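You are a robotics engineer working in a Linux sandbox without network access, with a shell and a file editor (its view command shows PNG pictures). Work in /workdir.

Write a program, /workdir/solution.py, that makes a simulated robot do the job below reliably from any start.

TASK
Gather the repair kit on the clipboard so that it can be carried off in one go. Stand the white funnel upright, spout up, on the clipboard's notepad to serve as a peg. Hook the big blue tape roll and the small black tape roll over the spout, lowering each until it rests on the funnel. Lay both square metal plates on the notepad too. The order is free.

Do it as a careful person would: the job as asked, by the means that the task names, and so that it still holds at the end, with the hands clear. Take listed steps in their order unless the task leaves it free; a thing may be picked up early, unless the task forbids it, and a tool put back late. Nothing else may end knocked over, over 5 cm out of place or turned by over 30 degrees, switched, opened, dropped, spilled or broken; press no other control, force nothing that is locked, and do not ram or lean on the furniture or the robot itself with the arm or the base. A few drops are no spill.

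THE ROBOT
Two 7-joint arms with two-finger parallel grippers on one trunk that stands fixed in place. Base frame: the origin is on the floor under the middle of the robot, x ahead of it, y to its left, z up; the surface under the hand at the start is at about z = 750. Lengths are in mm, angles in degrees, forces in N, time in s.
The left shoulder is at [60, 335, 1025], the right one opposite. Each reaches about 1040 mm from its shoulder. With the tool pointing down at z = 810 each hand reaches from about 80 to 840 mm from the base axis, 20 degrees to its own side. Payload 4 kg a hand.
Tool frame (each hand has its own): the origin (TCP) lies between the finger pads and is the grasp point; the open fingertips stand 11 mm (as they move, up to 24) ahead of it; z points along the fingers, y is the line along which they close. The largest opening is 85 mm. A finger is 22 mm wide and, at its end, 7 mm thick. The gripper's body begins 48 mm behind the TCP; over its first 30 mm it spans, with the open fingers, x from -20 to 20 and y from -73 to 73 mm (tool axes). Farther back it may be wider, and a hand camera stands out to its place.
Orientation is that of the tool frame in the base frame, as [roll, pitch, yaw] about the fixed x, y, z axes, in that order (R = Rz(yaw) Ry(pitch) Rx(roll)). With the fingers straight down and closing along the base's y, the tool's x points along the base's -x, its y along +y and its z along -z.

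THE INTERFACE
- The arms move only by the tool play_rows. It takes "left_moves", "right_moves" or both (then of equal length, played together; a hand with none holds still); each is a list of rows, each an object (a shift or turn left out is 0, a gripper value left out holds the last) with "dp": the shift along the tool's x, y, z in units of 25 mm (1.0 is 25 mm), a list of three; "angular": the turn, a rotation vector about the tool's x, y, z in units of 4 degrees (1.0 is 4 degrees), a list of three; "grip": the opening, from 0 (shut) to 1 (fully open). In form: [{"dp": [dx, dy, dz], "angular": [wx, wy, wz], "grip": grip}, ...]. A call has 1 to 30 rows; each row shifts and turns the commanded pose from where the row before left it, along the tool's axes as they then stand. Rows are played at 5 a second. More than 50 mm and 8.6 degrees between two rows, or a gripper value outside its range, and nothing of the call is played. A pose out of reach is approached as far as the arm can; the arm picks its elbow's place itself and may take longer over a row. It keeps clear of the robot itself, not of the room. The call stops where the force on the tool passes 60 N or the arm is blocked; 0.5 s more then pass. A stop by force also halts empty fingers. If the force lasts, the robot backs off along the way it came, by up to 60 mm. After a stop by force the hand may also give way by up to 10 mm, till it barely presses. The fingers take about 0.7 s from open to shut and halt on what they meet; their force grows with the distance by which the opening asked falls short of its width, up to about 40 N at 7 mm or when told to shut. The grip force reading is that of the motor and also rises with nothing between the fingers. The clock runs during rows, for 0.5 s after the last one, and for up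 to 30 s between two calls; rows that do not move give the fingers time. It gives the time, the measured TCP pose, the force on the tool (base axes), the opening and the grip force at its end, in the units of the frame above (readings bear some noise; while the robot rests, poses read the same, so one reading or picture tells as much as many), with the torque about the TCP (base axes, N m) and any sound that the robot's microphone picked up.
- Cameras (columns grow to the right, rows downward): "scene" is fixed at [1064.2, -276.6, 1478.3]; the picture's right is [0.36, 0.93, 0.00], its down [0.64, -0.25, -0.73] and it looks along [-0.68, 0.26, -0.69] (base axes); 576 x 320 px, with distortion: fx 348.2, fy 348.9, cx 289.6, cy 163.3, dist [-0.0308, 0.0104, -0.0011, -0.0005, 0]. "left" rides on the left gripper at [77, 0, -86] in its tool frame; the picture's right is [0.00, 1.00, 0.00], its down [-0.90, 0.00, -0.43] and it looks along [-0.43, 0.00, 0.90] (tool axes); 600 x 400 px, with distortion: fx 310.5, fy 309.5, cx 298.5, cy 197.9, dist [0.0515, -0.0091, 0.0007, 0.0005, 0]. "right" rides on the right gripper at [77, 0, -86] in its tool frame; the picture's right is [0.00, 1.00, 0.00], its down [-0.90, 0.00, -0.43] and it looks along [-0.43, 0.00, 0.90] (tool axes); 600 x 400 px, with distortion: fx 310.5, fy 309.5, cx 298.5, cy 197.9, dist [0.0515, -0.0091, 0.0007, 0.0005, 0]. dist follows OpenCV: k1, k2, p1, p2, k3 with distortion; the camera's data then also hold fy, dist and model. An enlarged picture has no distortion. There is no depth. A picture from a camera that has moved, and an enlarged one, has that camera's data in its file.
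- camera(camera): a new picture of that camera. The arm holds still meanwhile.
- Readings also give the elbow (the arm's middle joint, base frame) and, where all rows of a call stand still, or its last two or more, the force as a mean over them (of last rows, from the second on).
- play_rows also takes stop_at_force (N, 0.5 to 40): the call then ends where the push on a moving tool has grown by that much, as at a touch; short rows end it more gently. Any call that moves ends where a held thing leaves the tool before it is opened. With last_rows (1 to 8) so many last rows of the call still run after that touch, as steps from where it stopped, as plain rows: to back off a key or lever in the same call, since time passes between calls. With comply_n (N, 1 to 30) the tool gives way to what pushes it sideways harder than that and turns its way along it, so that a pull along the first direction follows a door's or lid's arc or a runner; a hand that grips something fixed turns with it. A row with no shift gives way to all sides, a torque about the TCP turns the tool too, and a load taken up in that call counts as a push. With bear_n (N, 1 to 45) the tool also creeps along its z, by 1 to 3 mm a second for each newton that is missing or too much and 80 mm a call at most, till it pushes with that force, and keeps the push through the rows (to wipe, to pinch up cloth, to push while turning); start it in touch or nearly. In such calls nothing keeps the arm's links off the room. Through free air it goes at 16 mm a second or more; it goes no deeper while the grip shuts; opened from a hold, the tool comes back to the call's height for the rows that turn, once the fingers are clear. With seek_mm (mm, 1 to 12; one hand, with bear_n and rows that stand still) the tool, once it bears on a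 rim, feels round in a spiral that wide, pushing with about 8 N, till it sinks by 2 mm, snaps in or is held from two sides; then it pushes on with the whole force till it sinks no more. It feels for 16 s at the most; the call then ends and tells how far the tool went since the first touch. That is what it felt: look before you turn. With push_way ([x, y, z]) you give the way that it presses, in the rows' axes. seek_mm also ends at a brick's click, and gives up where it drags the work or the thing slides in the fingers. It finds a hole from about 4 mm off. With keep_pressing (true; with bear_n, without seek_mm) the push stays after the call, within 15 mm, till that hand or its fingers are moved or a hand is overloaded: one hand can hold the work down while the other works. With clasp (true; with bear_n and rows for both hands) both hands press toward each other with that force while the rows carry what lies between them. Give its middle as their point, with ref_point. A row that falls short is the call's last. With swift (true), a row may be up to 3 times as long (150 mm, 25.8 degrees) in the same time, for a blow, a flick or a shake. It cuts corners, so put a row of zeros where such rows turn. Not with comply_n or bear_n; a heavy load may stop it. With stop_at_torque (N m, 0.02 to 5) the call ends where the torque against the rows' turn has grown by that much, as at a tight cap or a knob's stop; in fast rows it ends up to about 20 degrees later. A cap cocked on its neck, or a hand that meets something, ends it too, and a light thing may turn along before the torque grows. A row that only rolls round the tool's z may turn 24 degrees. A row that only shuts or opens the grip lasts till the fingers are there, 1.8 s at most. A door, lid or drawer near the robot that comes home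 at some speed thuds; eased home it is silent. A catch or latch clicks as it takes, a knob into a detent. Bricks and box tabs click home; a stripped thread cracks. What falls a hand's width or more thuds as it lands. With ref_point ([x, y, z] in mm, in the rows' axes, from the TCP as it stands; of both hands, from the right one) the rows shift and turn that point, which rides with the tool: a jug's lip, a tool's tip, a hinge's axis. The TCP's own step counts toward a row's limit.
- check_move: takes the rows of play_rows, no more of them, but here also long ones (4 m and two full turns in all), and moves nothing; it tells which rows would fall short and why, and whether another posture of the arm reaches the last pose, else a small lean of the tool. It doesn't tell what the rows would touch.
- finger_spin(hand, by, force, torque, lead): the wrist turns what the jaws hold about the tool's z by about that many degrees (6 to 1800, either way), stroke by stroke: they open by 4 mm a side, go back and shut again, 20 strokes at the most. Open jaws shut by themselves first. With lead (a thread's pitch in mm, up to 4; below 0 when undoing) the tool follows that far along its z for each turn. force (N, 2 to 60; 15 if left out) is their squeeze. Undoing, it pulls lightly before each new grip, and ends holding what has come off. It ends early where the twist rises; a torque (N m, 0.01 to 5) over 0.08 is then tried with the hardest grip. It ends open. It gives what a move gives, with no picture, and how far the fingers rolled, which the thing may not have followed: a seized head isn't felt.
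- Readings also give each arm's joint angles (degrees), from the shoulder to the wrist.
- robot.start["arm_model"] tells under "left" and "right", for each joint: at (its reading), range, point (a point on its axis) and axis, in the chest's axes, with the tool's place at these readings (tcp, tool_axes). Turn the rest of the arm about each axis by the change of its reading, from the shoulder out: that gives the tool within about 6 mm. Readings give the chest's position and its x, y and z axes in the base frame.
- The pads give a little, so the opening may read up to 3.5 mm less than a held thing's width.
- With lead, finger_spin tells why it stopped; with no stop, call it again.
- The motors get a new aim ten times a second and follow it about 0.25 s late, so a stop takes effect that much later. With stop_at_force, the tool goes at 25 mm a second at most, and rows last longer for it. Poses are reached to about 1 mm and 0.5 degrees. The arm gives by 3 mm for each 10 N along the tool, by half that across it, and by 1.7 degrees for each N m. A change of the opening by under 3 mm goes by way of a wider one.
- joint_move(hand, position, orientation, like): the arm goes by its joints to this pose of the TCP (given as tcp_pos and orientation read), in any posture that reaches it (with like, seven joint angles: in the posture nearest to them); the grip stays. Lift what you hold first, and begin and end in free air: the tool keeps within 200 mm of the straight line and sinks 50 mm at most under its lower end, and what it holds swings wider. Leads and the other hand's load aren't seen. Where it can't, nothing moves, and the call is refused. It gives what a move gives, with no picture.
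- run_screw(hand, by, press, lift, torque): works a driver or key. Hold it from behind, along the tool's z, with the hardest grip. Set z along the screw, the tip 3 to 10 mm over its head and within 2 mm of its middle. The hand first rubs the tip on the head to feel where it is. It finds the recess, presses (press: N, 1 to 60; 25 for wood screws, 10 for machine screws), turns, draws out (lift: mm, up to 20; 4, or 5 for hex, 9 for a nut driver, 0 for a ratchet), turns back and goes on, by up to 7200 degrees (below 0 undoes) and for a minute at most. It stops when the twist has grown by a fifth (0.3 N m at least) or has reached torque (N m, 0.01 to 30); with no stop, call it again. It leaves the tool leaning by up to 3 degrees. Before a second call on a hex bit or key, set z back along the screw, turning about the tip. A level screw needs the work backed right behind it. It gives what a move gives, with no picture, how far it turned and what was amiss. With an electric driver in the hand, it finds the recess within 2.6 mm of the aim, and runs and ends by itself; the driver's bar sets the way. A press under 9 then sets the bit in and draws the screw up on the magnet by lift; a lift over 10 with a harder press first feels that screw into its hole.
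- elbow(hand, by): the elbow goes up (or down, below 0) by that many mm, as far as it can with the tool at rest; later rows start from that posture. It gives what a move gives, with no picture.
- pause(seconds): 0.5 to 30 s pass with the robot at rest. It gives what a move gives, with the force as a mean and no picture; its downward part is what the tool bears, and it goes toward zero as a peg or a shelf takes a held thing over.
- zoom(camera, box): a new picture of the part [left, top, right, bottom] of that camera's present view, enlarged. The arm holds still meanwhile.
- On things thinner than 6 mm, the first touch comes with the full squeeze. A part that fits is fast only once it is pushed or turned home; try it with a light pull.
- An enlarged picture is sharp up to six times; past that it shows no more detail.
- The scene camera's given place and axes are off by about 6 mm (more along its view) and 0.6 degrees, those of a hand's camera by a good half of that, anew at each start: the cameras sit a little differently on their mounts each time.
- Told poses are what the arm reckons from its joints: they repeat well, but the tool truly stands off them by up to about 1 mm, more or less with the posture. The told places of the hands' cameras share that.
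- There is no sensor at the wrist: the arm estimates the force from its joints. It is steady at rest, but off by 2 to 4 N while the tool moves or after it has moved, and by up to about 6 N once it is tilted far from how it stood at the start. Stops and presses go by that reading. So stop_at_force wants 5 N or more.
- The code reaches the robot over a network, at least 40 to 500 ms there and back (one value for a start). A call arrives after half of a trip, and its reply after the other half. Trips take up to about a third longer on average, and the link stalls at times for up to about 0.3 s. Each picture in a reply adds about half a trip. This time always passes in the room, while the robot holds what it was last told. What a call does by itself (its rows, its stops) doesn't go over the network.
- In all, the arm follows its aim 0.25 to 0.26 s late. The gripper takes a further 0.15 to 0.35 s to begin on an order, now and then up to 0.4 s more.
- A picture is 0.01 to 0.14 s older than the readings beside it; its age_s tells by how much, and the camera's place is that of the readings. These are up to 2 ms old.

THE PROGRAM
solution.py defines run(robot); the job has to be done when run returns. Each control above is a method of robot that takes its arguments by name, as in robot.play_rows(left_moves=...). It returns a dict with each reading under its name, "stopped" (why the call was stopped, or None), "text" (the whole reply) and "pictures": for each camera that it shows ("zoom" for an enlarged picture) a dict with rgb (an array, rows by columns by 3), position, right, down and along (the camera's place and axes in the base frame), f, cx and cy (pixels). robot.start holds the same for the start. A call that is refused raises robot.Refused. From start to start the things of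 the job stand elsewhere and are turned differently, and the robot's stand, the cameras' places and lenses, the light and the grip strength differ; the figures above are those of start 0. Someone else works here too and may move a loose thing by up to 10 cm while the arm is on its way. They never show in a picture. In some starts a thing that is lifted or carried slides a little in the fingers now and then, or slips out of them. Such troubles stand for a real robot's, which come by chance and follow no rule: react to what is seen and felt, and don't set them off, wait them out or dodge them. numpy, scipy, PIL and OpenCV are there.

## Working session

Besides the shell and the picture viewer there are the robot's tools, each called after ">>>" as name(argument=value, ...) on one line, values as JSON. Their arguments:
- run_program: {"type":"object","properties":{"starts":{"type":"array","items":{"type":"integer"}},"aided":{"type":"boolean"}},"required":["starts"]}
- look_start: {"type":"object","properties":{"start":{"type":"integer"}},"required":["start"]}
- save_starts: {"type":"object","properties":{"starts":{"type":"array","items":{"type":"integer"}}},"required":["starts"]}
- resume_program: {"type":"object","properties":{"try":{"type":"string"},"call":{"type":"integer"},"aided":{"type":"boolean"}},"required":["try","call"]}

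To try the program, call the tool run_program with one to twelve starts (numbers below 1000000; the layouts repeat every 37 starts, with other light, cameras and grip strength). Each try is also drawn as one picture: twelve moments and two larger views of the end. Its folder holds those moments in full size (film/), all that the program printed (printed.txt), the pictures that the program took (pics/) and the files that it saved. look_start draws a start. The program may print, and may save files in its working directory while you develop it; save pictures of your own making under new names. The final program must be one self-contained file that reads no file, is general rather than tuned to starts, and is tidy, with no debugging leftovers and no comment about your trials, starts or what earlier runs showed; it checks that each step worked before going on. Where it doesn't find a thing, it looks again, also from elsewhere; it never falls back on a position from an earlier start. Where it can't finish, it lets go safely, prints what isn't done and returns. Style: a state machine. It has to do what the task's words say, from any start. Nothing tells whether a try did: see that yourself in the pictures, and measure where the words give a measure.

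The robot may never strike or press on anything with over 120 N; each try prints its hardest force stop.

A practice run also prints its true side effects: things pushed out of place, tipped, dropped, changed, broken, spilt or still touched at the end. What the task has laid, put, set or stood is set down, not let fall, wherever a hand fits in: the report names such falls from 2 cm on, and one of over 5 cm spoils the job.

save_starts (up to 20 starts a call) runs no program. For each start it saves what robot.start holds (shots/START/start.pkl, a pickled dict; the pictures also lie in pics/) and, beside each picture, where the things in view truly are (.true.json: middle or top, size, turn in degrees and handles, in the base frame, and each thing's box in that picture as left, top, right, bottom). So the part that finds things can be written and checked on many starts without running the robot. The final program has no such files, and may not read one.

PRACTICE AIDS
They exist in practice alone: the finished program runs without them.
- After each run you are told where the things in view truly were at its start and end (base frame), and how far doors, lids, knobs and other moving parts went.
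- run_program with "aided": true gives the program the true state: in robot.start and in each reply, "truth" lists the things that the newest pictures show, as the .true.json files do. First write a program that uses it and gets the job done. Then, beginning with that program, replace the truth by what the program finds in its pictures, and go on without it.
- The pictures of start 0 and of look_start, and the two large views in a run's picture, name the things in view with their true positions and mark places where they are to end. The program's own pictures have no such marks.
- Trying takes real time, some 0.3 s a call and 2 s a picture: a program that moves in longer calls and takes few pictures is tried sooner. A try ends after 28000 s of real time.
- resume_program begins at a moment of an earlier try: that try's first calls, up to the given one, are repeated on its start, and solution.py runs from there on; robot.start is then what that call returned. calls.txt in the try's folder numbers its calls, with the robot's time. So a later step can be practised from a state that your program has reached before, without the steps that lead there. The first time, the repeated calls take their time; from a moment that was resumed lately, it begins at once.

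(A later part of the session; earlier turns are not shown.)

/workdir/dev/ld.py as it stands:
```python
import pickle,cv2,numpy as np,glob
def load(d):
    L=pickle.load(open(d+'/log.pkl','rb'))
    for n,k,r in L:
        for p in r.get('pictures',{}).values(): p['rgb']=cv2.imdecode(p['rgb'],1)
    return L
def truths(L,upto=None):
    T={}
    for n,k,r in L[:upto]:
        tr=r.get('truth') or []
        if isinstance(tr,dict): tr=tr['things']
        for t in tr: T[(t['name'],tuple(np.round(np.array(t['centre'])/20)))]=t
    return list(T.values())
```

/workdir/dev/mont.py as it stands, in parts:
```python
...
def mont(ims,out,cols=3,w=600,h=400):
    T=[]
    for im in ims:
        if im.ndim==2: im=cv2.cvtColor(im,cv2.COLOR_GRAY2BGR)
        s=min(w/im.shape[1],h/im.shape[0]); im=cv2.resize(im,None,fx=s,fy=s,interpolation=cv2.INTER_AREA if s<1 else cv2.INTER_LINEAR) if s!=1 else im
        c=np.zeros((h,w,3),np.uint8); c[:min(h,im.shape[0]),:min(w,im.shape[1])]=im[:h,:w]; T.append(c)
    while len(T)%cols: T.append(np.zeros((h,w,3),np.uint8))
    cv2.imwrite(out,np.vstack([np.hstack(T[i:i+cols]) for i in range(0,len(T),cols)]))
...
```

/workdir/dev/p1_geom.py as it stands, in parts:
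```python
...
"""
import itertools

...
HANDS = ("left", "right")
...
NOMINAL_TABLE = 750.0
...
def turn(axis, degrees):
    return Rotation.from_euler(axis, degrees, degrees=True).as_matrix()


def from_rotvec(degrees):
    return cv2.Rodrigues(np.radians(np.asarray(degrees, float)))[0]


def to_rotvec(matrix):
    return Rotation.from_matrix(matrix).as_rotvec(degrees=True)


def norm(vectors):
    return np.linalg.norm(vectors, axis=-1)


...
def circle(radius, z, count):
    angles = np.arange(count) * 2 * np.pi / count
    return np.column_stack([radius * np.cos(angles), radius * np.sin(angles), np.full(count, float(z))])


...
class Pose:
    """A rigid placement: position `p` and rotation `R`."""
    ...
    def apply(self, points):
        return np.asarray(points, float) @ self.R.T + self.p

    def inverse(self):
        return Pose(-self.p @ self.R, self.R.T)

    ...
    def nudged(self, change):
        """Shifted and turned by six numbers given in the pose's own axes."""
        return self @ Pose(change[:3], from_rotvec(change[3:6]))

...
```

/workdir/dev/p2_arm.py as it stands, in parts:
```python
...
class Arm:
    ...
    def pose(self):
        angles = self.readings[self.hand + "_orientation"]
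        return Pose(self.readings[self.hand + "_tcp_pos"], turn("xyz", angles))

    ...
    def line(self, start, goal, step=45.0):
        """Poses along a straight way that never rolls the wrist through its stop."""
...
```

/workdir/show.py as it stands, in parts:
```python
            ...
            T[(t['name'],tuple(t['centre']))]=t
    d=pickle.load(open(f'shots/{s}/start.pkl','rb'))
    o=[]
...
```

View /workdir/pics/a.png

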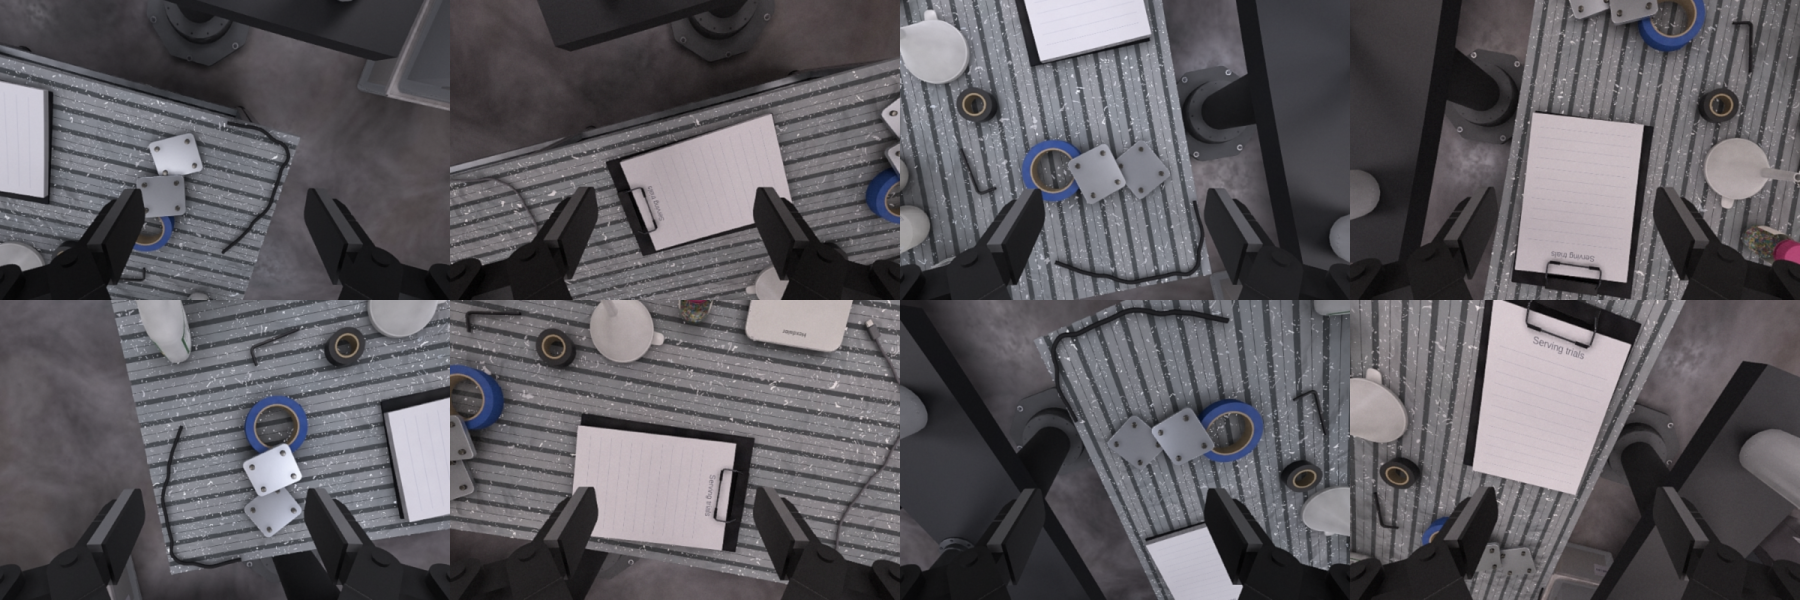

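```bash
cd /workdir; cat > dev/p2_hand.py <<'E'
# ---------------------------------------------------------- the hand's shape

def tip_length(gap):
    """How far the fingertips stand ahead of the TCP at an opening."""
    return float(np.interp(gap, [0, 18, 42, 64, 80, 85], [24.2, 24.0, 22.3, 18.3, 13.2, 11.2]))


def hand_parts(gap):
    """The hand in the tool frame, as (range of x, convex outline in y and z) for each part."""
    h, t = gap / 2, tip_length(gap)
    finger = np.array([(h, t), (h + 7, t), (h + 11, t - 6), (h + 14, t - 30), (h + 14, t - 45), (h, t - 45)])
    linkage = np.array([(h, t - 40), (h + 14, t - 38), (h + 31, t - 44), (68, -88), (0, -88), (min(h, 8), -75)])
    parts = [(xs, outline * [s, 1]) for s in (1, -1) for xs, outline in (((-11, 11), finger), ((-20, 20), linkage))]
    blocks = [((-20, 20), 30, -48, -90), ((-53, 38), 38, -86, -150), ((38, 92), 16, -82, -125),
              ((30, 76), 46, -134, -168), ((-40, 40), 40, -150, -350)]
    return parts + [(xs, np.array([(-y, near), (y, near), (y, far), (-y, far)])) for xs, y, near, far in blocks]


@functools.lru_cache(maxsize=None)
def hand_points(gap):
    """Points on the hand's surface in the tool frame, densest on the fingers."""
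    points = []
    for (low, high), outline in hand_parts(gap):
        step = 6 if outline[0, 1] > 0 else 16
        for a, b in zip(outline, np.roll(outline, -1, 0)):
            along = np.linspace(a, b, int(norm(b - a) / step) + 1, endpoint=False)
            points += [(x, *yz) for x in np.linspace(low, high, int((high - low) / step) + 2) for yz in along]
    return np.array(points)


E
cat > dev/p3_view.py <<'E'
# ------------------------------------------------------------------- cameras

def sample(image, pixels, outside=0):
    """Interpolates an image at an array of (column, row) places."""
    flat = pixels.reshape(len(pixels), -1, 2).astype(np.float32)
    values = cv2.remap(image, flat, None, cv2.INTER_LINEAR, borderValue=(outside,) * 4)
    return values.reshape(pixels.shape[:-1] + image.shape[2:])


def blur(image, sigma):
    return cv2.GaussianBlur(image, (0, 0), sigma)


def disc(radius):
    return cv2.getStructuringElement(cv2.MORPH_ELLIPSE, (2 * int(radius) + 1,) * 2)


class Grid:
    """A level raster: rows run along x and columns along y."""

    def __init__(self, low, high, cell):
        self.low, self.cell = np.array(low, float), cell
        axes = [np.arange(a, b + cell / 2, cell) for a, b in zip(low, high)]
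        self.xy = np.stack(np.meshgrid(*axes, indexing="ij"), -1).astype(np.float32)
        self.shape = self.xy.shape[:2]

    def at(self, z):
        return np.dstack([self.xy, np.full(self.shape, z, np.float32)])

    def pixels(self, points):
        return (np.asarray(points)[..., 1::-1] - self.low[::-1]) / self.cell


BENCH = Grid((160, -640), (960, 480), 2.0)


class Camera:
    """What is learnt about one hand camera: its mount's error and its colour cast."""

    def __init__(self):
        self.correction = np.zeros(6)
        self.table_colour = np.full(3, 128.0, np.float32)


class View:
    """A hand camera's picture, with colours scaled so that the table reads (1, 1, 1)."""

    def __init__(self, picture, camera, tool, gap):
        self.picture, self.camera, self.tool, self.gap = picture, camera, tool, gap
        self.told = Pose(picture["position"], np.column_stack([picture[k] for k in ("right", "down", "along")]))
        self.focal = np.array([picture["f"], picture.get("fy", picture["f"])])
        self.centre = np.array([picture["cx"], picture["cy"]])
        self.dist = np.array(picture.get("dist", np.zeros(5)), float)
        self.develop()

    def develop(self):
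        """Applies the camera's calibration and masks out the fingers."""
        self.pose = self.told.nudged(self.camera.correction)
        self.rgb = blur(np.asarray(self.picture["rgb"], np.float32) / self.camera.table_colour, 0.6)
        self.grey = self.rgb.mean(2)
        hidden = np.ones(self.grey.shape, np.uint8)
        hidden[1:-1, 1:-1] = 0
        for xs, outline in hand_parts(self.gap)[:4]:
            corners = self.tool.apply([(x, y, max(z, -70)) for x in xs for y, z in outline])
            cv2.fillConvexPoly(hidden, cv2.convexHull(self.project(corners).astype(np.int32)), 1)
        self.open = 1.0 - cv2.dilate(hidden, disc(4)).astype(np.float32)

    def project(self, points):
        local = (points - self.pose.p) @ self.pose.R
        depth = np.maximum(local[..., 2], 1.0)
        x, y = local[..., 0] / depth, local[..., 1] / depth
        k1, k2, p1, p2, k3 = self.dist
        r2 = np.minimum(x * x + y * y, 2.5)
        gain = 1 + r2 * (k1 + r2 * (k2 + r2 * k3)) + 2 * (p1 * y + p2 * x).clip(-0.01, 0.01)
        return np.stack([x * gain + p2 * r2, y * gain + p1 * r2], -1) * self.focal + self.centre

    def shows(self, pixels):
        return sample(self.open, pixels) > 0.99

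    def plan(self, grid, z, image=None):
        """The picture laid flat on the level z, and the mask of what it shows."""
        pixels = self.project(grid.at(z))
        return sample(self.grey if image is None else image, pixels), self.shows(pixels)


def table_matches(views):
    """Spots of the table seen in two views: (index, place, index, place) for each pair of views."""
    half, slack = 8, 10
    plans = []
    for view in views:
        grey, shown = view.plan(BENCH, NOMINAL_TABLE)
        shown &= norm(BENCH.xy - view.pose.p[:2]) < 1.1 * (view.pose.p[2] - NOMINAL_TABLE)
        inner = cv2.erode(shown.astype(np.uint8), np.ones((2 * (half + slack) + 1,) * 2), borderValue=0)
        plans.append((grey - blur(grey, 3), inner))
    matches = []
    for i, j in itertools.combinations(range(len(views)), 2):
        (a, mask_a), (b, mask_b) = plans[i], plans[j]
        corners = cv2.goodFeaturesToTrack(a, 80, 0.01, 12, mask=mask_a & mask_b, blockSize=7)
        found = []
        for c, r in [] if corners is None else corners.reshape(-1, 2).astype(int):
            wide = half + slack
            score = cv2.matchTemplate(b[r - wide:r + wide + 1, c - wide:c + wide + 1],
                                      a[r - half:r + half + 1, c - half:c + half + 1], cv2.TM_CCOEFF_NORMED)
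            u, v = np.unravel_index(score.argmax(), score.shape)
            if score[u, v] < 0.8 or not (0 < u < 2 * slack and 0 < v < 2 * slack):
                continue
            s = score[u - 1:u + 2, v - 1:v + 2].astype(float)
            mixed = (s[0, 0] + s[2, 2] - s[0, 2] - s[2, 0]) / 4
            bend = [[s[0, 1] + s[2, 1] - 2 * s[1, 1], mixed], [mixed, s[1, 0] + s[1, 2] - 2 * s[1, 1]]]
            if np.linalg.eigvalsh(bend).max() < -0.06:
                peak = np.array([u, v]) - np.linalg.solve(bend, [(s[2, 1] - s[0, 1]) / 2, (s[1, 2] - s[1, 0]) / 2])
                place = np.append(BENCH.xy[r, c], NOMINAL_TABLE)
                found.append((place, place + np.append((peak - slack) * BENCH.cell, 0)))
        if found:
            matches.append((i, np.array(found)[:, 0], j, np.array(found)[:, 1]))
    return matches


def calibrate(views):
    """Finds the cameras' mount errors and colour casts from overlapping views; returns the table's height."""
    cameras = list(dict.fromkeys(view.camera for view in views))
    rays = [(i, views[i].pose.inverse().apply(a), j, views[j].pose.inverse().apply(b))
            for i, a, j, b in table_matches(views)]
    spread = np.array([4.0] + [5.0, 5.0, 5.0, 0.6, 0.6, 0.6] * len(cameras))

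    def misfit(unknowns):
        corrections = dict(zip(cameras, unknowns[1:].reshape(-1, 6)))
        poses = [view.told.nudged(corrections[view.camera]) for view in views]

        def on_table(pose, local):
            way = local @ pose.R.T
            return pose.p[:2] + way[:, :2] * (NOMINAL_TABLE + unknowns[0] - pose.p[2]) / way[:, 2:]

        gaps = [(on_table(poses[i], a) - on_table(poses[j], b)).ravel() for i, a, j, b in rays]
        return np.concatenate(gaps + [0.5 * unknowns / spread])

    unknowns = np.zeros(len(spread))
    for tolerance in (4.0, 1.0, 0.4):
        unknowns = least_squares(misfit, unknowns, x_scale=spread, loss="cauchy", f_scale=tolerance).x
    for camera, correction in zip(cameras, unknowns[1:].reshape(-1, 6)):
        camera.correction = correction
        colours = [sample(views[i].rgb, views[i].project(views[i].pose.apply(local)[:, None] + circle(8, 0, 6)))
                   for match in rays for i, local in (match[:2], match[2:]) if views[i].camera is camera]
        if colours:
            camera.table_colour = camera.table_colour * np.median(np.concatenate(colours).reshape(-1, 3), 0)
    for view in views:
        view.develop()
    calibrate.res = misfit(unknowns)  #DEV
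    return NOMINAL_TABLE + unknowns[0]


E
sed -i 's/^import itertools/import functools\nimport itertools/' dev/p1_geom.py
cat > dev/t_cal.py <<'E'
import sys,time; sys.path.insert(0,'dev')
from ld import *; from mont import mont
for f in ['p1_geom','p2_hand','p3_view']: exec(open(f'dev/{f}.py').read())
np.set_printoptions(precision=2,suppress=True,linewidth=150)
def views_of(L,cams=None):
    cams=cams or {h:Camera() for h in HANDS}; rd={}; V=[]
    for idx,(n,k,r) in enumerate(L):
        rd.update(r)
        for c,p in r['pictures'].items():
            h=k.get('camera',c)
            if h in HANDS:
                v=View(p,cams[h],Pose(rd[h+'_tcp_pos'],turn('xyz',rd[h+'_orientation'])),rd[h+'_finger_gap']); v.hand=h; v.idx=idx; v.truth=r.get('truth'); V.append(v)
    return V,cams
if __name__=='__main__':
    ims=[]
    for d in sys.argv[1:]:
        L=load(d); V,cams=views_of(L); V=V[:10]; t=time.time(); z=calibrate(V)
        print(d,'z %.2f'%z,len(calibrate.res)//2,'med %.2f'%np.median(abs(calibrate.res)),'t %.1f'%(time.time()-t))
        for h,c in cams.items():
            vs=[v for v in V if v.hand==h]; g=np.median([v.grey for v in vs],0); v=vs[0]
            out=[]
            for s in (1,-1):
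                ys=np.arange(36,48,.1); P=np.array([[(-11,s*y,zz) for y in ys] for zz in np.arange(-20,6,2.)])
                pr=sample(g,v.project(v.tool.apply(P))).mean(0); dd=-np.diff(pr); dd=np.maximum(dd-.3*dd.max(),0); out.append(s*(dd*(ys[1:]-.05)).sum()/dd.sum())
            zs=np.arange(4,18,.1); P=np.array([[(11,s*y,zz) for zz in zs] for y in (44,45,46,47) for s in (1,-1)])
            pr=sample(g,v.project(v.tool.apply(P))).mean(0); dd=np.diff(pr); dd=np.maximum(dd-.5*dd.max(),0)
            print('  ',h,c.correction,c.table_colour,'mid %.2f width %.2f tip %.2f'%(sum(out)/2,out[0]-out[1],(dd*zs[1:]).sum()/dd.sum()))
        ims.append((V[0].rgb*(0.5+.5*V[0].open[...,None])*128+30).clip(0,255).astype(np.uint8)[...,::-1])
    L=pickle.load(open('runs/004_start0/log.pkl','rb'))
    ims=ims[:1]
    for tag,c,r,rd in L:
        if c!='right': continue
        v=View(r['pictures'][c],Camera(),Pose(rd['right_tcp_pos'],turn('xyz',rd['right_orientation'])),85)
        im=cv2.resize(v.picture['rgb'][90:360,200:400],None,fx=3,fy=3)[...,::-1].copy()
        T=Pose(rd['left_tcp_pos'],turn('xyz',rd['left_orientation']))
        for u in v.project(T.apply(hand_points(rd['left_finger_gap']))): cv2.circle(im,(int((u[0]-199.5)*3),int((u[1]-89.5)*3)),1,(0,0,255),-1)
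        ims.append(im[:500])
    mont(ims,'pics/a.png',3,480,400)
E
python3 dev/t_cal.py runs/005_start{8,9,28,31,36}
```

```text
runs/005_start8 z 749.79 380 med 0.55 t 0.7
   left [ 2.11  0.56 -3.34  0.39 -0.11 -0.47] [125.99 122.98 125.34] mid 0.31 width 85.71 tip 6.64
   right [ 2.58  0.17 -1.42 -0.02 -0.14 -0.21] [140.16 134.54 126.5 ] mid -0.07 width 85.71 tip 7.81
runs/005_start9 z 752.89 414 med 0.91 t 0.7
   left [-0.11  0.1  -0.19  0.21  0.09  0.3 ] [116.73 117.13 122.28] mid 0.23 width 84.77 tip 10.41
   right [ 1.19 -0.84 -1.19 -0.05 -0.11  0.57] [120.7  118.73 121.52] mid 0.50 width 84.81 tip 4.76
runs/005_start28 z 750.02 342 med 0.87 t 0.6
   left [ 0.79 -0.08 -3.07  0.07 -0.17 -0.01] [106.15 107.53 115.38] mid -0.50 width 86.50 tip 8.06
   right [ 0.44 -0.84 -6.17 -0.18 -0.21 -0.18] [107.48 103.68 106.28] mid 0.07 width 85.99 tip 8.33
runs/005_start31 z 751.56 401 med 1.09 t 0.8
   left [ 2.66  3.34 -6.49  0.3   0.55  0.17] [132.46 128.05 136.33] mid 0.74 width 86.50 tip 6.96
   right [-2.06 -3.93 -8.76 -0.15  0.24 -0.12] [122.4  119.56 127.06] mid -1.58 width 85.86 tip 7.02
runs/005_start36 z 755.92 436 med 1.21 t 0.8
   left [-2.11  0.65 -0.3   0.14  0.22 -0.39] [120.74 115.99 116.21] mid -0.36 width 84.53 tip 10.85
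   right [-1.36  2.73 -1.15 -0.33  0.38 -0.35] [131.86 127.83 128.68] mid -0.99 width 84.80 tip 5.21
```

View /workdir/pics/a.png

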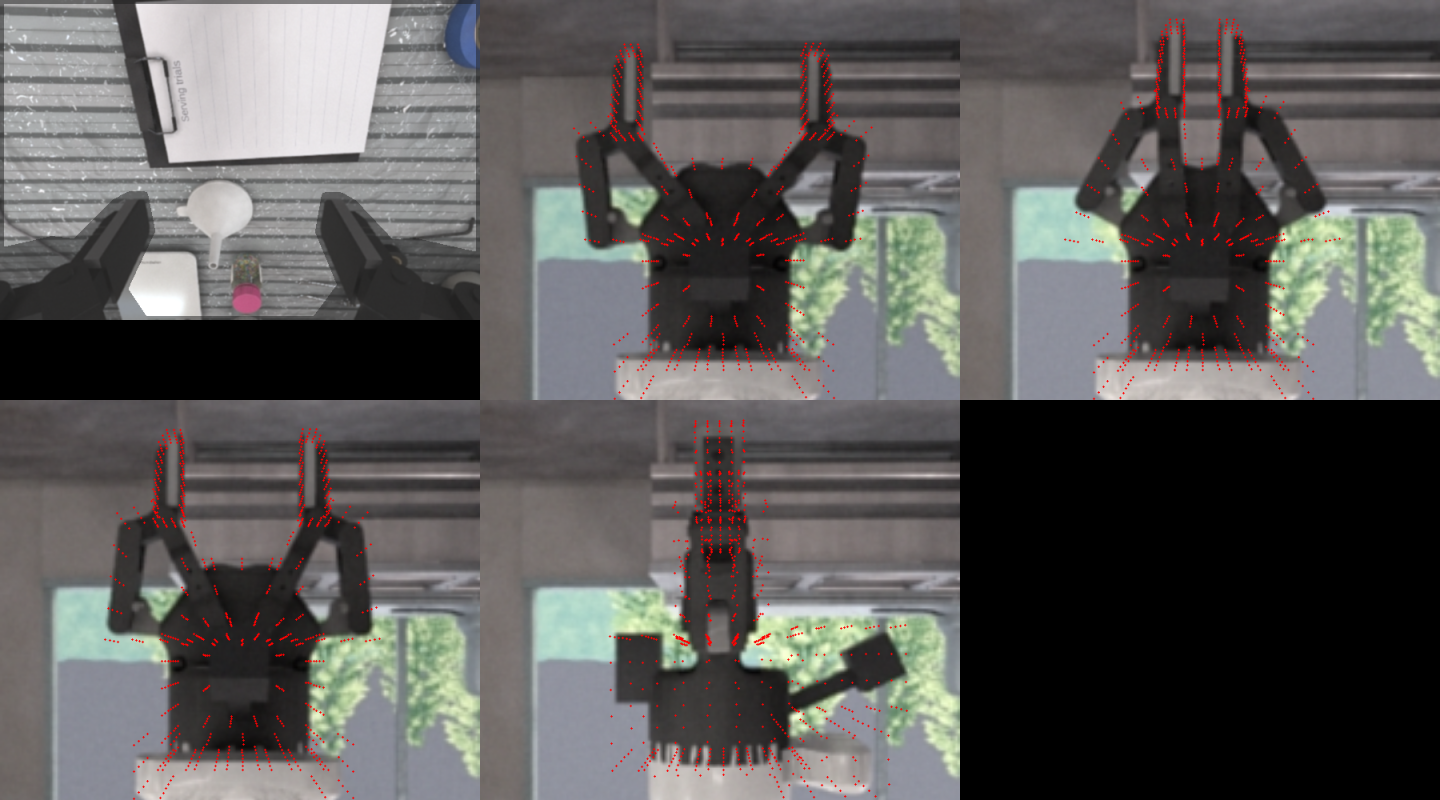

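```bash
cd /workdir; cat > dev/t_cal2.py <<'E'
from t_cal import *
for d in sys.argv[1:]:
    L=load(d); V,cams=views_of(L); V=V[:10]
    print(d, [ (v.hand[0],v.picture['age_s']) for v in V][:4], V[0].focal,V[0].centre,V[0].dist)
    M=table_matches(V)
    rays=[(i,V[i].pose.inverse().apply(a),j,V[j].pose.inverse().apply(b)) for i,a,j,b in M]
    def mk(perview,intr):
        def mis(u):
            C=u[1:13].reshape(2,6); I=u[13:21].reshape(2,4)*intr; PV=u[21:].reshape(-1,6)*perview
            P=[v.told.nudged(C[HANDS.index(v.hand)]+PV[k]) for k,v in enumerate(V)]
            def ot(k,l):
                q=I[HANDS.index(V[k].hand)]; l=l/l[:,2:]; r2=(l[:,:2]**2).sum(1)[:,None]; l=np.c_[l[:,:2]*(1+q[0]+q[1]*np.array([1,-1])+q[2]*r2+q[3]*r2*r2),l[:,2]]
                w=l@P[k].R.T; return P[k].p[:2]+w[:,:2]*(750+u[0]-P[k].p[2])/w[:,2:]
            return np.concatenate([(ot(i,a)-ot(j,b)).ravel() for i,a,j,b in rays]+[.3*u/sp])
        return mis
    sp=np.array([4]+[5,5,5,.6,.6,.6]*2+[.01,.005,.01,.01]*2+[.6,.6,.6,.06,.06,.06]*len(V))
    for pv,it in [(0,0),(0,1),(1,0),(1,1)]:
        f=mk(pv,it); u=np.zeros(len(sp))
        for t in (4,1,.4): u=least_squares(f,u,x_scale=sp,loss='cauchy',f_scale=t,max_nfev=15).x
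        r=f(u)[:-len(sp)]
        print(' pv',pv,'intr',it,'med %.2f'%np.median(abs(r)),u[:13],u[13:21]*100*it)
    if d==sys.argv[1]:
        for v in V: m=v.tool.inverse()@v.told; print(v.hand,m.p,to_rotvec(m.R))
E
python3 dev/t_cal2.py runs/005_start{9,31,36}
```

```text
runs/005_start9 [('r', 0.044), ('l', 0.053), ('l', 0.024), ('r', 0.048)] [310.5 309.5] [298.5 197.9] [ 0.05 -0.01  0.    0.    0.  ]
 pv 0 intr 0 med 0.93 [ 2.91 -0.1   0.13 -0.21  0.22  0.09  0.3   1.22 -0.86 -1.21 -0.05 -0.12  0.57] [0. 0. 0. 0. 0. 0. 0. 0.]
 pv 0 intr 1 med 0.87 [ 2.09 -0.27 -1.95 -7.64 -0.02  0.1   0.32  1.22 -0.51  2.79  0.03 -0.12  0.55] [-1.34 -0.   -1.28  0.48  0.76  0.    0.21 -0.03]
 pv 1 intr 0 med 0.51 [ 2.65  1.47 -1.39 21.04  0.2  -0.26  0.13  2.99  0.56 24.12  0.38  0.6   0.06] [ 0.  0.  0. -0.  0. -0.  0.  0.]
 pv 1 intr 1 med 0.44 [44.32  2.29 16.28  2.71  0.15  0.05  0.27 13.95  5.59  1.32  0.12 -0.11  0.06] [ 1.86  0.1   0.79 -0.42  0.29  0.48  1.39 -0.81]
right [ 76.25   0.33 -85.97] [-20.02 -19.96  88.45]
left [ 75.6  -0.2 -87.2] [-20.01 -19.89  88.41]
left [ 75.75  -0.91 -87.58] [-19.96 -19.84  88.6 ]
right [ 75.91   0.54 -86.13] [-19.84 -19.73  88.39]
left [ 77.25  -1.03 -87.21] [-19.99 -19.99  88.49]
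right [ 76.67   0.12 -86.46] [-20.   -19.82  88.4 ]
left [ 78.22  -0.04 -87.18] [-19.91 -20.02  88.47]
right [ 76.81  -0.58 -85.43] [-20.1  -19.98  88.33]
left [ 77.01   1.48 -87.16] [-19.81 -20.11  88.47]
right [ 76.8   -1.58 -85.8 ] [-20.17 -19.94  88.27]
runs/005_start31 [('r', 0.044), ('l', 0.035), ('l', 0.042), ('r', 0.036)] [310.5 309.5] [298.5 197.9] [ 0.05 -0.01  0.    0.    0.  ]
 pv 0 intr 0 med 1.13 [ 1.58  2.66  3.35 -6.5   0.31  0.55  0.17 -2.11 -3.96 -8.74 -0.16  0.25 -0.12] [0. 0. 0. 0. 0. 0. 0. 0.]
 pv 0 intr 1 med 1.15 [  1.32   3.24   3.68  -6.4    0.36   0.47   0.13  -1.64  -5.78 -11.15  -0.36   0.2   -0.09] [ 0.05  0.    0.6  -2.3  -0.62  0.1  -0.27  0.8 ]
 pv 1 intr 0 med 0.25 [-224.06 -169.88  -53.09  550.21    0.12    0.29    0.55   67.36  -68.17  554.16   -0.7    -0.18   -0.15] [ 0. -0.  0. -0.  0. -0. -0. -0.]
 pv 1 intr 1 med 0.36 [-175.44  -86.54  -42.46  403.37    0.46    0.15    1.55   45.37  -22.21  401.06   -0.14   -0.93    0.72] [ 5.84 -0.09  1.47  0.2   4.41 -0.07 -0.31  0.45]
runs/005_start36 [('r', 0.046), ('l', 0.032), ('l', 0.026), ('r', 0.033)] [310.5 309.5] [298.5 197.9] [ 0.05 -0.01  0.    0.    0.  ]
 pv 0 intr 0 med 1.25 [ 5.94 -2.11  0.66 -0.31  0.14  0.23 -0.39 -1.37  2.72 -1.16 -0.33  0.39 -0.35] [0. 0. 0. 0. 0. 0. 0. 0.]
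 pv 0 intr 1 med 1.22 [ 8.37 -1.2   5.61 17.65  0.7   0.16 -0.3  -2.22  5.7   0.23 -0.07  0.47 -0.45] [ 4.19 -0.25  0.69  0.12  0.43 -0.23  1.   -1.24]
 pv 1 intr 0 med 0.03 [-308.54  -80.59  -27.71  771.96   -0.02    0.06    0.09   77.36  -19.8   782.     -0.81    0.83   -0.26] [ 0.  0.  0.  0. -0.  0. -0. -0.]
 pv 1 intr 1 med 0.25 [-134.68  -46.84   -7.2   431.29    0.42   -0.02   -0.46   45.6    -4.46  428.05   -0.68    0.87   -0.92] [ 4.   -0.17  0.42 -0.25  2.88  0.05 -0.4   0.89]
```

```bash
cd /workdir; cat > dev/t_cal2.py <<'E'
from t_cal import *
A=[]
for s in range(40):
    r=pickle.load(open(f'shots/{s}/start.pkl','rb')); V,_=views_of([('s',{},r)])
    for v in V: m=v.tool.inverse()@v.told; A.append(np.r_[m.p,to_rotvec(m.R),v.focal,v.centre,v.dist*100])
print(np.mean(A,0),np.std(A,0))
def irls(f,u,sp,sig):
    for t in (4,4,2,1,1,.5,.5,.5):
        r=f(u); J=np.stack([(f(u+1e-3*e)-r)/1e-3 for e in np.diag(sp)],1)
        w=np.repeat(1/(1+(norm(r.reshape(-1,2))/t)**2),2)/sig**2
        u=u-sp*np.linalg.solve(J.T@(J*w[:,None])+np.eye(len(u)),J.T@(w*r)+u/sp)
    return u
for d in sys.argv[1:]:
    L=load(d); V,cams=views_of(L); V=V[:10]
    print(d)
    M=table_matches(V)
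    rays=[(i,V[i].pose.inverse().apply(a),j,V[j].pose.inverse().apply(b)) for i,a,j,b in M]
    def mk(perview,intr):
        def mis(u):
            C=u[1:13].reshape(2,6); I=u[13:21].reshape(2,4)*intr; PV=u[21:].reshape(-1,6)*perview
            P=[v.told.nudged(C[HANDS.index(v.hand)]+PV[k]) for k,v in enumerate(V)]
            def ot(k,l):
                q=I[HANDS.index(V[k].hand)]; l=l/l[:,2:]; r2=(l[:,:2]**2).sum(1)[:,None]; l=np.c_[l[:,:2]*(1+q[0]+q[1]*np.array([1,-1])+q[2]*r2+q[3]*r2*r2),l[:,2]]
                w=l@P[k].R.T; return P[k].p[:2]+w[:,:2]*(750+u[0]-P[k].p[2])/w[:,2:]
            return np.concatenate([(ot(i,a)-ot(j,b)).ravel()*430/(P[i].p[2]-750-u[0]) for i,a,j,b in rays])
        return mis
    sp=np.array([4]+[5,5,5,.6,.6,.6]*2+[.01,.005,.01,.01]*2+[1,1,1,.1,.1,.1]*len(V))
    for pv,it in [(0,0),(0,1),(1,0),(1,1)]:
        f=mk(pv,it); u=irls(f,np.zeros(len(sp)),sp,.5)
        r=f(u)
        print(' pv',pv,'intr',it,'med %.2f'%np.median(abs(r)),u[:13],u[13:21]*100*it)
        if pv and not it and d==sys.argv[-1]:
            for k,v in enumerate(V): print('    ',v.hand,v.told.R@u[21:].reshape(-1,6)[k,:3],v.told.R@u[21:].reshape(-1,6)[k,3:])
E
python3 dev/t_cal2.py runs/005_start{9,31,36}
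```

```text
[ 76.97  -0.01 -86.59 -19.99 -19.99  88.38 310.5  309.5  298.5  197.9    5.15  -0.91   0.07   0.05   0.  ] [0.92 0.67 0.63 0.06 0.07 0.06 0.   0.   0.   0.   0.   0.   0.   0.   0.  ]
runs/005_start9
 pv 0 intr 0 med 1.01 [ 3.93 -0.51  0.2  -1.11  0.24  0.12  0.25  0.67 -0.64 -1.64  0.02 -0.05  0.61] [0. 0. 0. 0. 0. 0. 0. 0.]
 pv 0 intr 1 med 0.93 [ 2.72 -0.37 -2.48 -9.57 -0.07  0.11  0.29  1.17 -0.63 -0.13  0.04 -0.12  0.53] [-1.82  0.06 -0.89  0.28  0.13 -0.08  0.13  0.45]
 pv 1 intr 0 med 0.81 [ 5.42  0.17  0.48  0.36  0.22  0.03  0.78 -0.85 -0.91  0.48  0.01  0.1  -0.03] [0. 0. 0. 0. 0. 0. 0. 0.]
 pv 1 intr 1 med 0.76 [ 4.84 -0.42 -0.05 -1.84  0.16  0.11  0.78  0.94 -4.06  0.31 -0.35 -0.1  -0.14] [-0.75  0.09 -0.25  0.09 -0.66  0.4   0.14  0.72]
runs/005_start31
 pv 0 intr 0 med 1.33 [ 3.63  2.62  3.23 -6.38  0.25  0.53  0.26 -2.8  -5.18 -6.94 -0.26  0.3  -0.16] [0. 0. 0. 0. 0. 0. 0. 0.]
 pv 0 intr 1 med 1.36 [ 3.32  3.    3.37 -9.66  0.26  0.48  0.21 -3.37 -5.96 -7.72 -0.34  0.36 -0.13] [-0.54  0.01 -0.62 -0.78 -0.23  0.18 -0.69 -0.04]
 pv 1 intr 0 med 0.88 [ 4.17  2.97  3.11 -2.02  0.24  0.47  0.54  3.67 -1.5  -5.83  0.34 -0.36 -0.53] [0. 0. 0. 0. 0. 0. 0. 0.]
 pv 1 intr 1 med 0.86 [ 3.79  2.53  1.92 -5.26  0.1   0.53  0.39  3.18 -6.66 -6.51 -0.3  -0.33 -0.44] [-0.87  0.05  0.13 -0.25 -0.65  0.41  0.16  0.34]
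runs/005_start36
 pv 0 intr 0 med 1.43 [ 7.42 -2.05 -1.64 -0.06 -0.1   0.21 -0.18 -0.16 -0.18 -1.47 -0.56  0.2  -0.46] [0. 0. 0. 0. 0. 0. 0. 0.]
 pv 0 intr 1 med 1.47 [ 7.49 -2.64  0.79  2.49  0.17  0.29 -0.13 -0.29  1.29 -0.15 -0.39  0.23 -0.41] [ 0.19 -0.28  0.37  0.99  0.21 -0.04  0.17 -0.02]
 pv 1 intr 0 med 1.02 [ 5.69 -0.46 -3.    2.6  -0.23  0.01  0.05  1.53  1.14  1.83 -0.23  0.08 -0.68] [0. 0. 0. 0. 0. 0. 0. 0.]
     right [0.01 0.35 0.68] [ 0.05 -0.04 -0.17]
     left [-0.06  0.05 -0.14] [-0.01  0.01  0.01]
     left [ 1.14  0.2  -1.14] [ 0.04 -0.08 -0.05]
     right [ 0.98 -0.07  0.51] [ 0.08 -0.11 -0.17]
     left [-0.29 -0.43 -0.09] [-0.04 -0.03  0.05]
     right [-1.09  0.16 -1.45] [ 0.04  0.02 -0.11]
     left [-0.12  0.13  1.32] [-0.01  0.04 -0.01]
     right [-0.13  0.49 -0.12] [ 0.14 -0.01  0.22]
     left [ 0.14  0.6  -0.09] [ 0.07 -0.05  0.01]
     right [-0.59 -1.48  0.16] [-0.03 -0.03  0.28]
 pv 1 intr 1 med 0.84 [ 5.53 -0.93 -2.01 -0.12 -0.13  0.06 -0.13  3.27 -3.4  -0.7  -0.83 -0.13 -0.68] [-1.03 -0.09  0.26 -0.1  -0.99  0.43  0.62  0.58]
```

```bash
cd /workdir; cat > dev/t3.py <<'E'
from t_cal import *
L=load('runs/005_start36'); V,cams=views_of(L); M=table_matches(V)
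M=sorted(M,key=lambda m:-len(m[1]))
ims=[]
for i,a,j,b in M[:2]:
    G=Grid(a.mean(0)[:2]-[200,280],a.mean(0)[:2]+[200,280],.8)
    for k in (i,j):
        g,s=V[k].plan(G,750,V[k].rgb); im=(g*128).clip(0,255).astype(np.uint8)[...,::-1].copy()
        if k==i:
            for p,q in zip(G.pixels(a),G.pixels(b)): cv2.circle(im,tuple(p.astype(int)),3,(0,0,255),1); cv2.line(im,tuple(p.astype(int)),tuple((p+4*(q-p)).astype(int)),(0,255,255),1)
        ims.append(im)
mont(ims,'pics/a.png',2,700,500); print([(m[0],m[2],len(m[1])) for m in M])
E
python3 dev/t3.py
```

```text
[(0, 3, 43), (1, 2, 32), (0, 5, 22), (1, 4, 19), (0, 9, 17), (2, 4, 16), (2, 8, 16), (2, 6, 15), (4, 8, 15), (5, 9, 15), (4, 5, 14), (3, 5, 13), (0, 7, 12), (0, 2, 11), (0, 4, 11), (1, 6, 11), (3, 9, 11), (4, 6, 11), (2, 3, 10), (4, 7, 10), (1, 8, 9), (5, 7, 9), (3, 7, 8), (6, 8, 8), (2, 5, 7), (5, 6, 7), (7, 9, 7), (0, 1, 6), (3, 4, 6), (1, 3, 5), (3, 8, 5), (0, 6, 4), (0, 8, 4), (1, 5, 4), (4, 9, 4), (5, 8, 3), (7, 8, 3), (1, 7, 2), (6, 7, 2), (8, 9, 2), (6, 9, 1)]
```

View /workdir/pics/a.png

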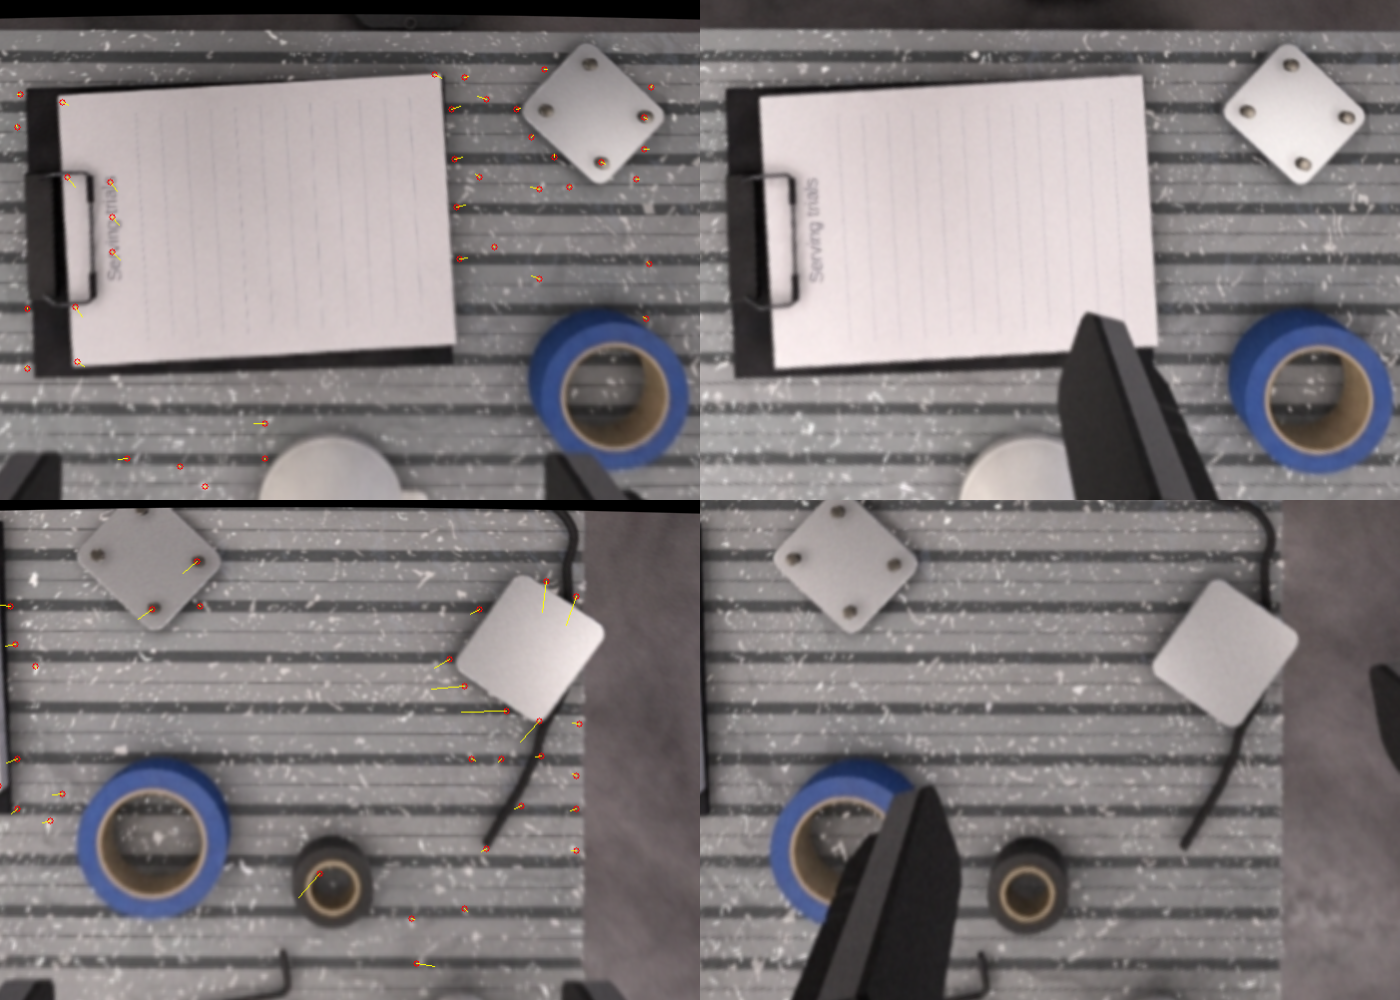

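```bash
cd /workdir; cat > dev/t3.py <<'E'
from t_cal import *
L=pickle.load(open('runs/003_start0/log.pkl','rb'))
def mk(i,h):
    tag,c,r,rd=L[i]; return View(r['pictures'][c],Camera(),Pose(rd[h+'_tcp_pos'],turn('xyz',rd[h+'_orientation'])),85)
def plane(v,o,ex,ey,xs,ys,s=4,g=None):
    X,Y=np.meshgrid(np.arange(xs[0],xs[1],1/s),np.arange(ys[0],ys[1],1/s))
    im=(sample(v.rgb if g is None else g,v.project(np.array(o)+X[...,None]*np.array(ex)+Y[...,None]*np.array(ey)))*140).clip(0,255).astype(np.uint8)[...,::-1].copy()
    for x in range(xs[0],xs[1],10):
        for y in range(ys[0],ys[1],10): cv2.circle(im,(int((x-xs[0])*s),int((y-ys[0])*s)),2 if x%50==0 and y%50==0 else 1,(0,0,255),-1)
    return im
ims=[plane(mk(4,'right'),[685.3,-125.4,750],[0,1,0],[0,0,1],(-70,70),(-10,130))]
R=turn('z',119); ims.append(plane(mk(7,'left'),[461,185,758],R[:,0],R[:,1],(-70,70),(-70,70)))
V,_=views_of(load('runs/005_start36')); ims.append(plane(V[6],[569,13,775],[1,0,0],[0,1,0],(-70,70),(-70,70)))
ims.append(plane(V[7],[670,-191,752],turn('z',91)[:,0],turn('z',91)[:,1],(-70,70),(-70,70)))
R=turn('z',94); ims.append(plane(V[7],[438,-260,766],R[:,0],R[:,1],(-200,-60),(-70,70)))
# finger silhouettes, mean over starts
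P=[]
for s in range(40):
    V,_=views_of([('s',{},pickle.load(open(f'shots/{s}/start.pkl','rb')))]); P+=[v.rgb for v in V]
v=V[0]; v.pose=Pose([77,0,-86.5],from_rotvec([-19.99,-19.99,88.38]))
g=np.median(P,0).astype(np.float32); im=cv2.resize((np.sqrt(g)*170).clip(0,255).astype(np.uint8)[240:400,70:230],None,fx=3.5,fy=3.5)[...,::-1].copy()
for z in (11,8,0,-10,-20,-27):
  for x in(-11,11):
    for y in(-42.65,-49.65):
        u=(v.project(np.array([x,y,z]))-[69.5,239.5])*3.5; cv2.circle(im,tuple(u.astype(int)),2,(0,0,255),-1)
ims.append(im)
mont(ims,'pics/a.png',3,560,560)
E
python3 dev/t3.py
```

```text
(no output)
```

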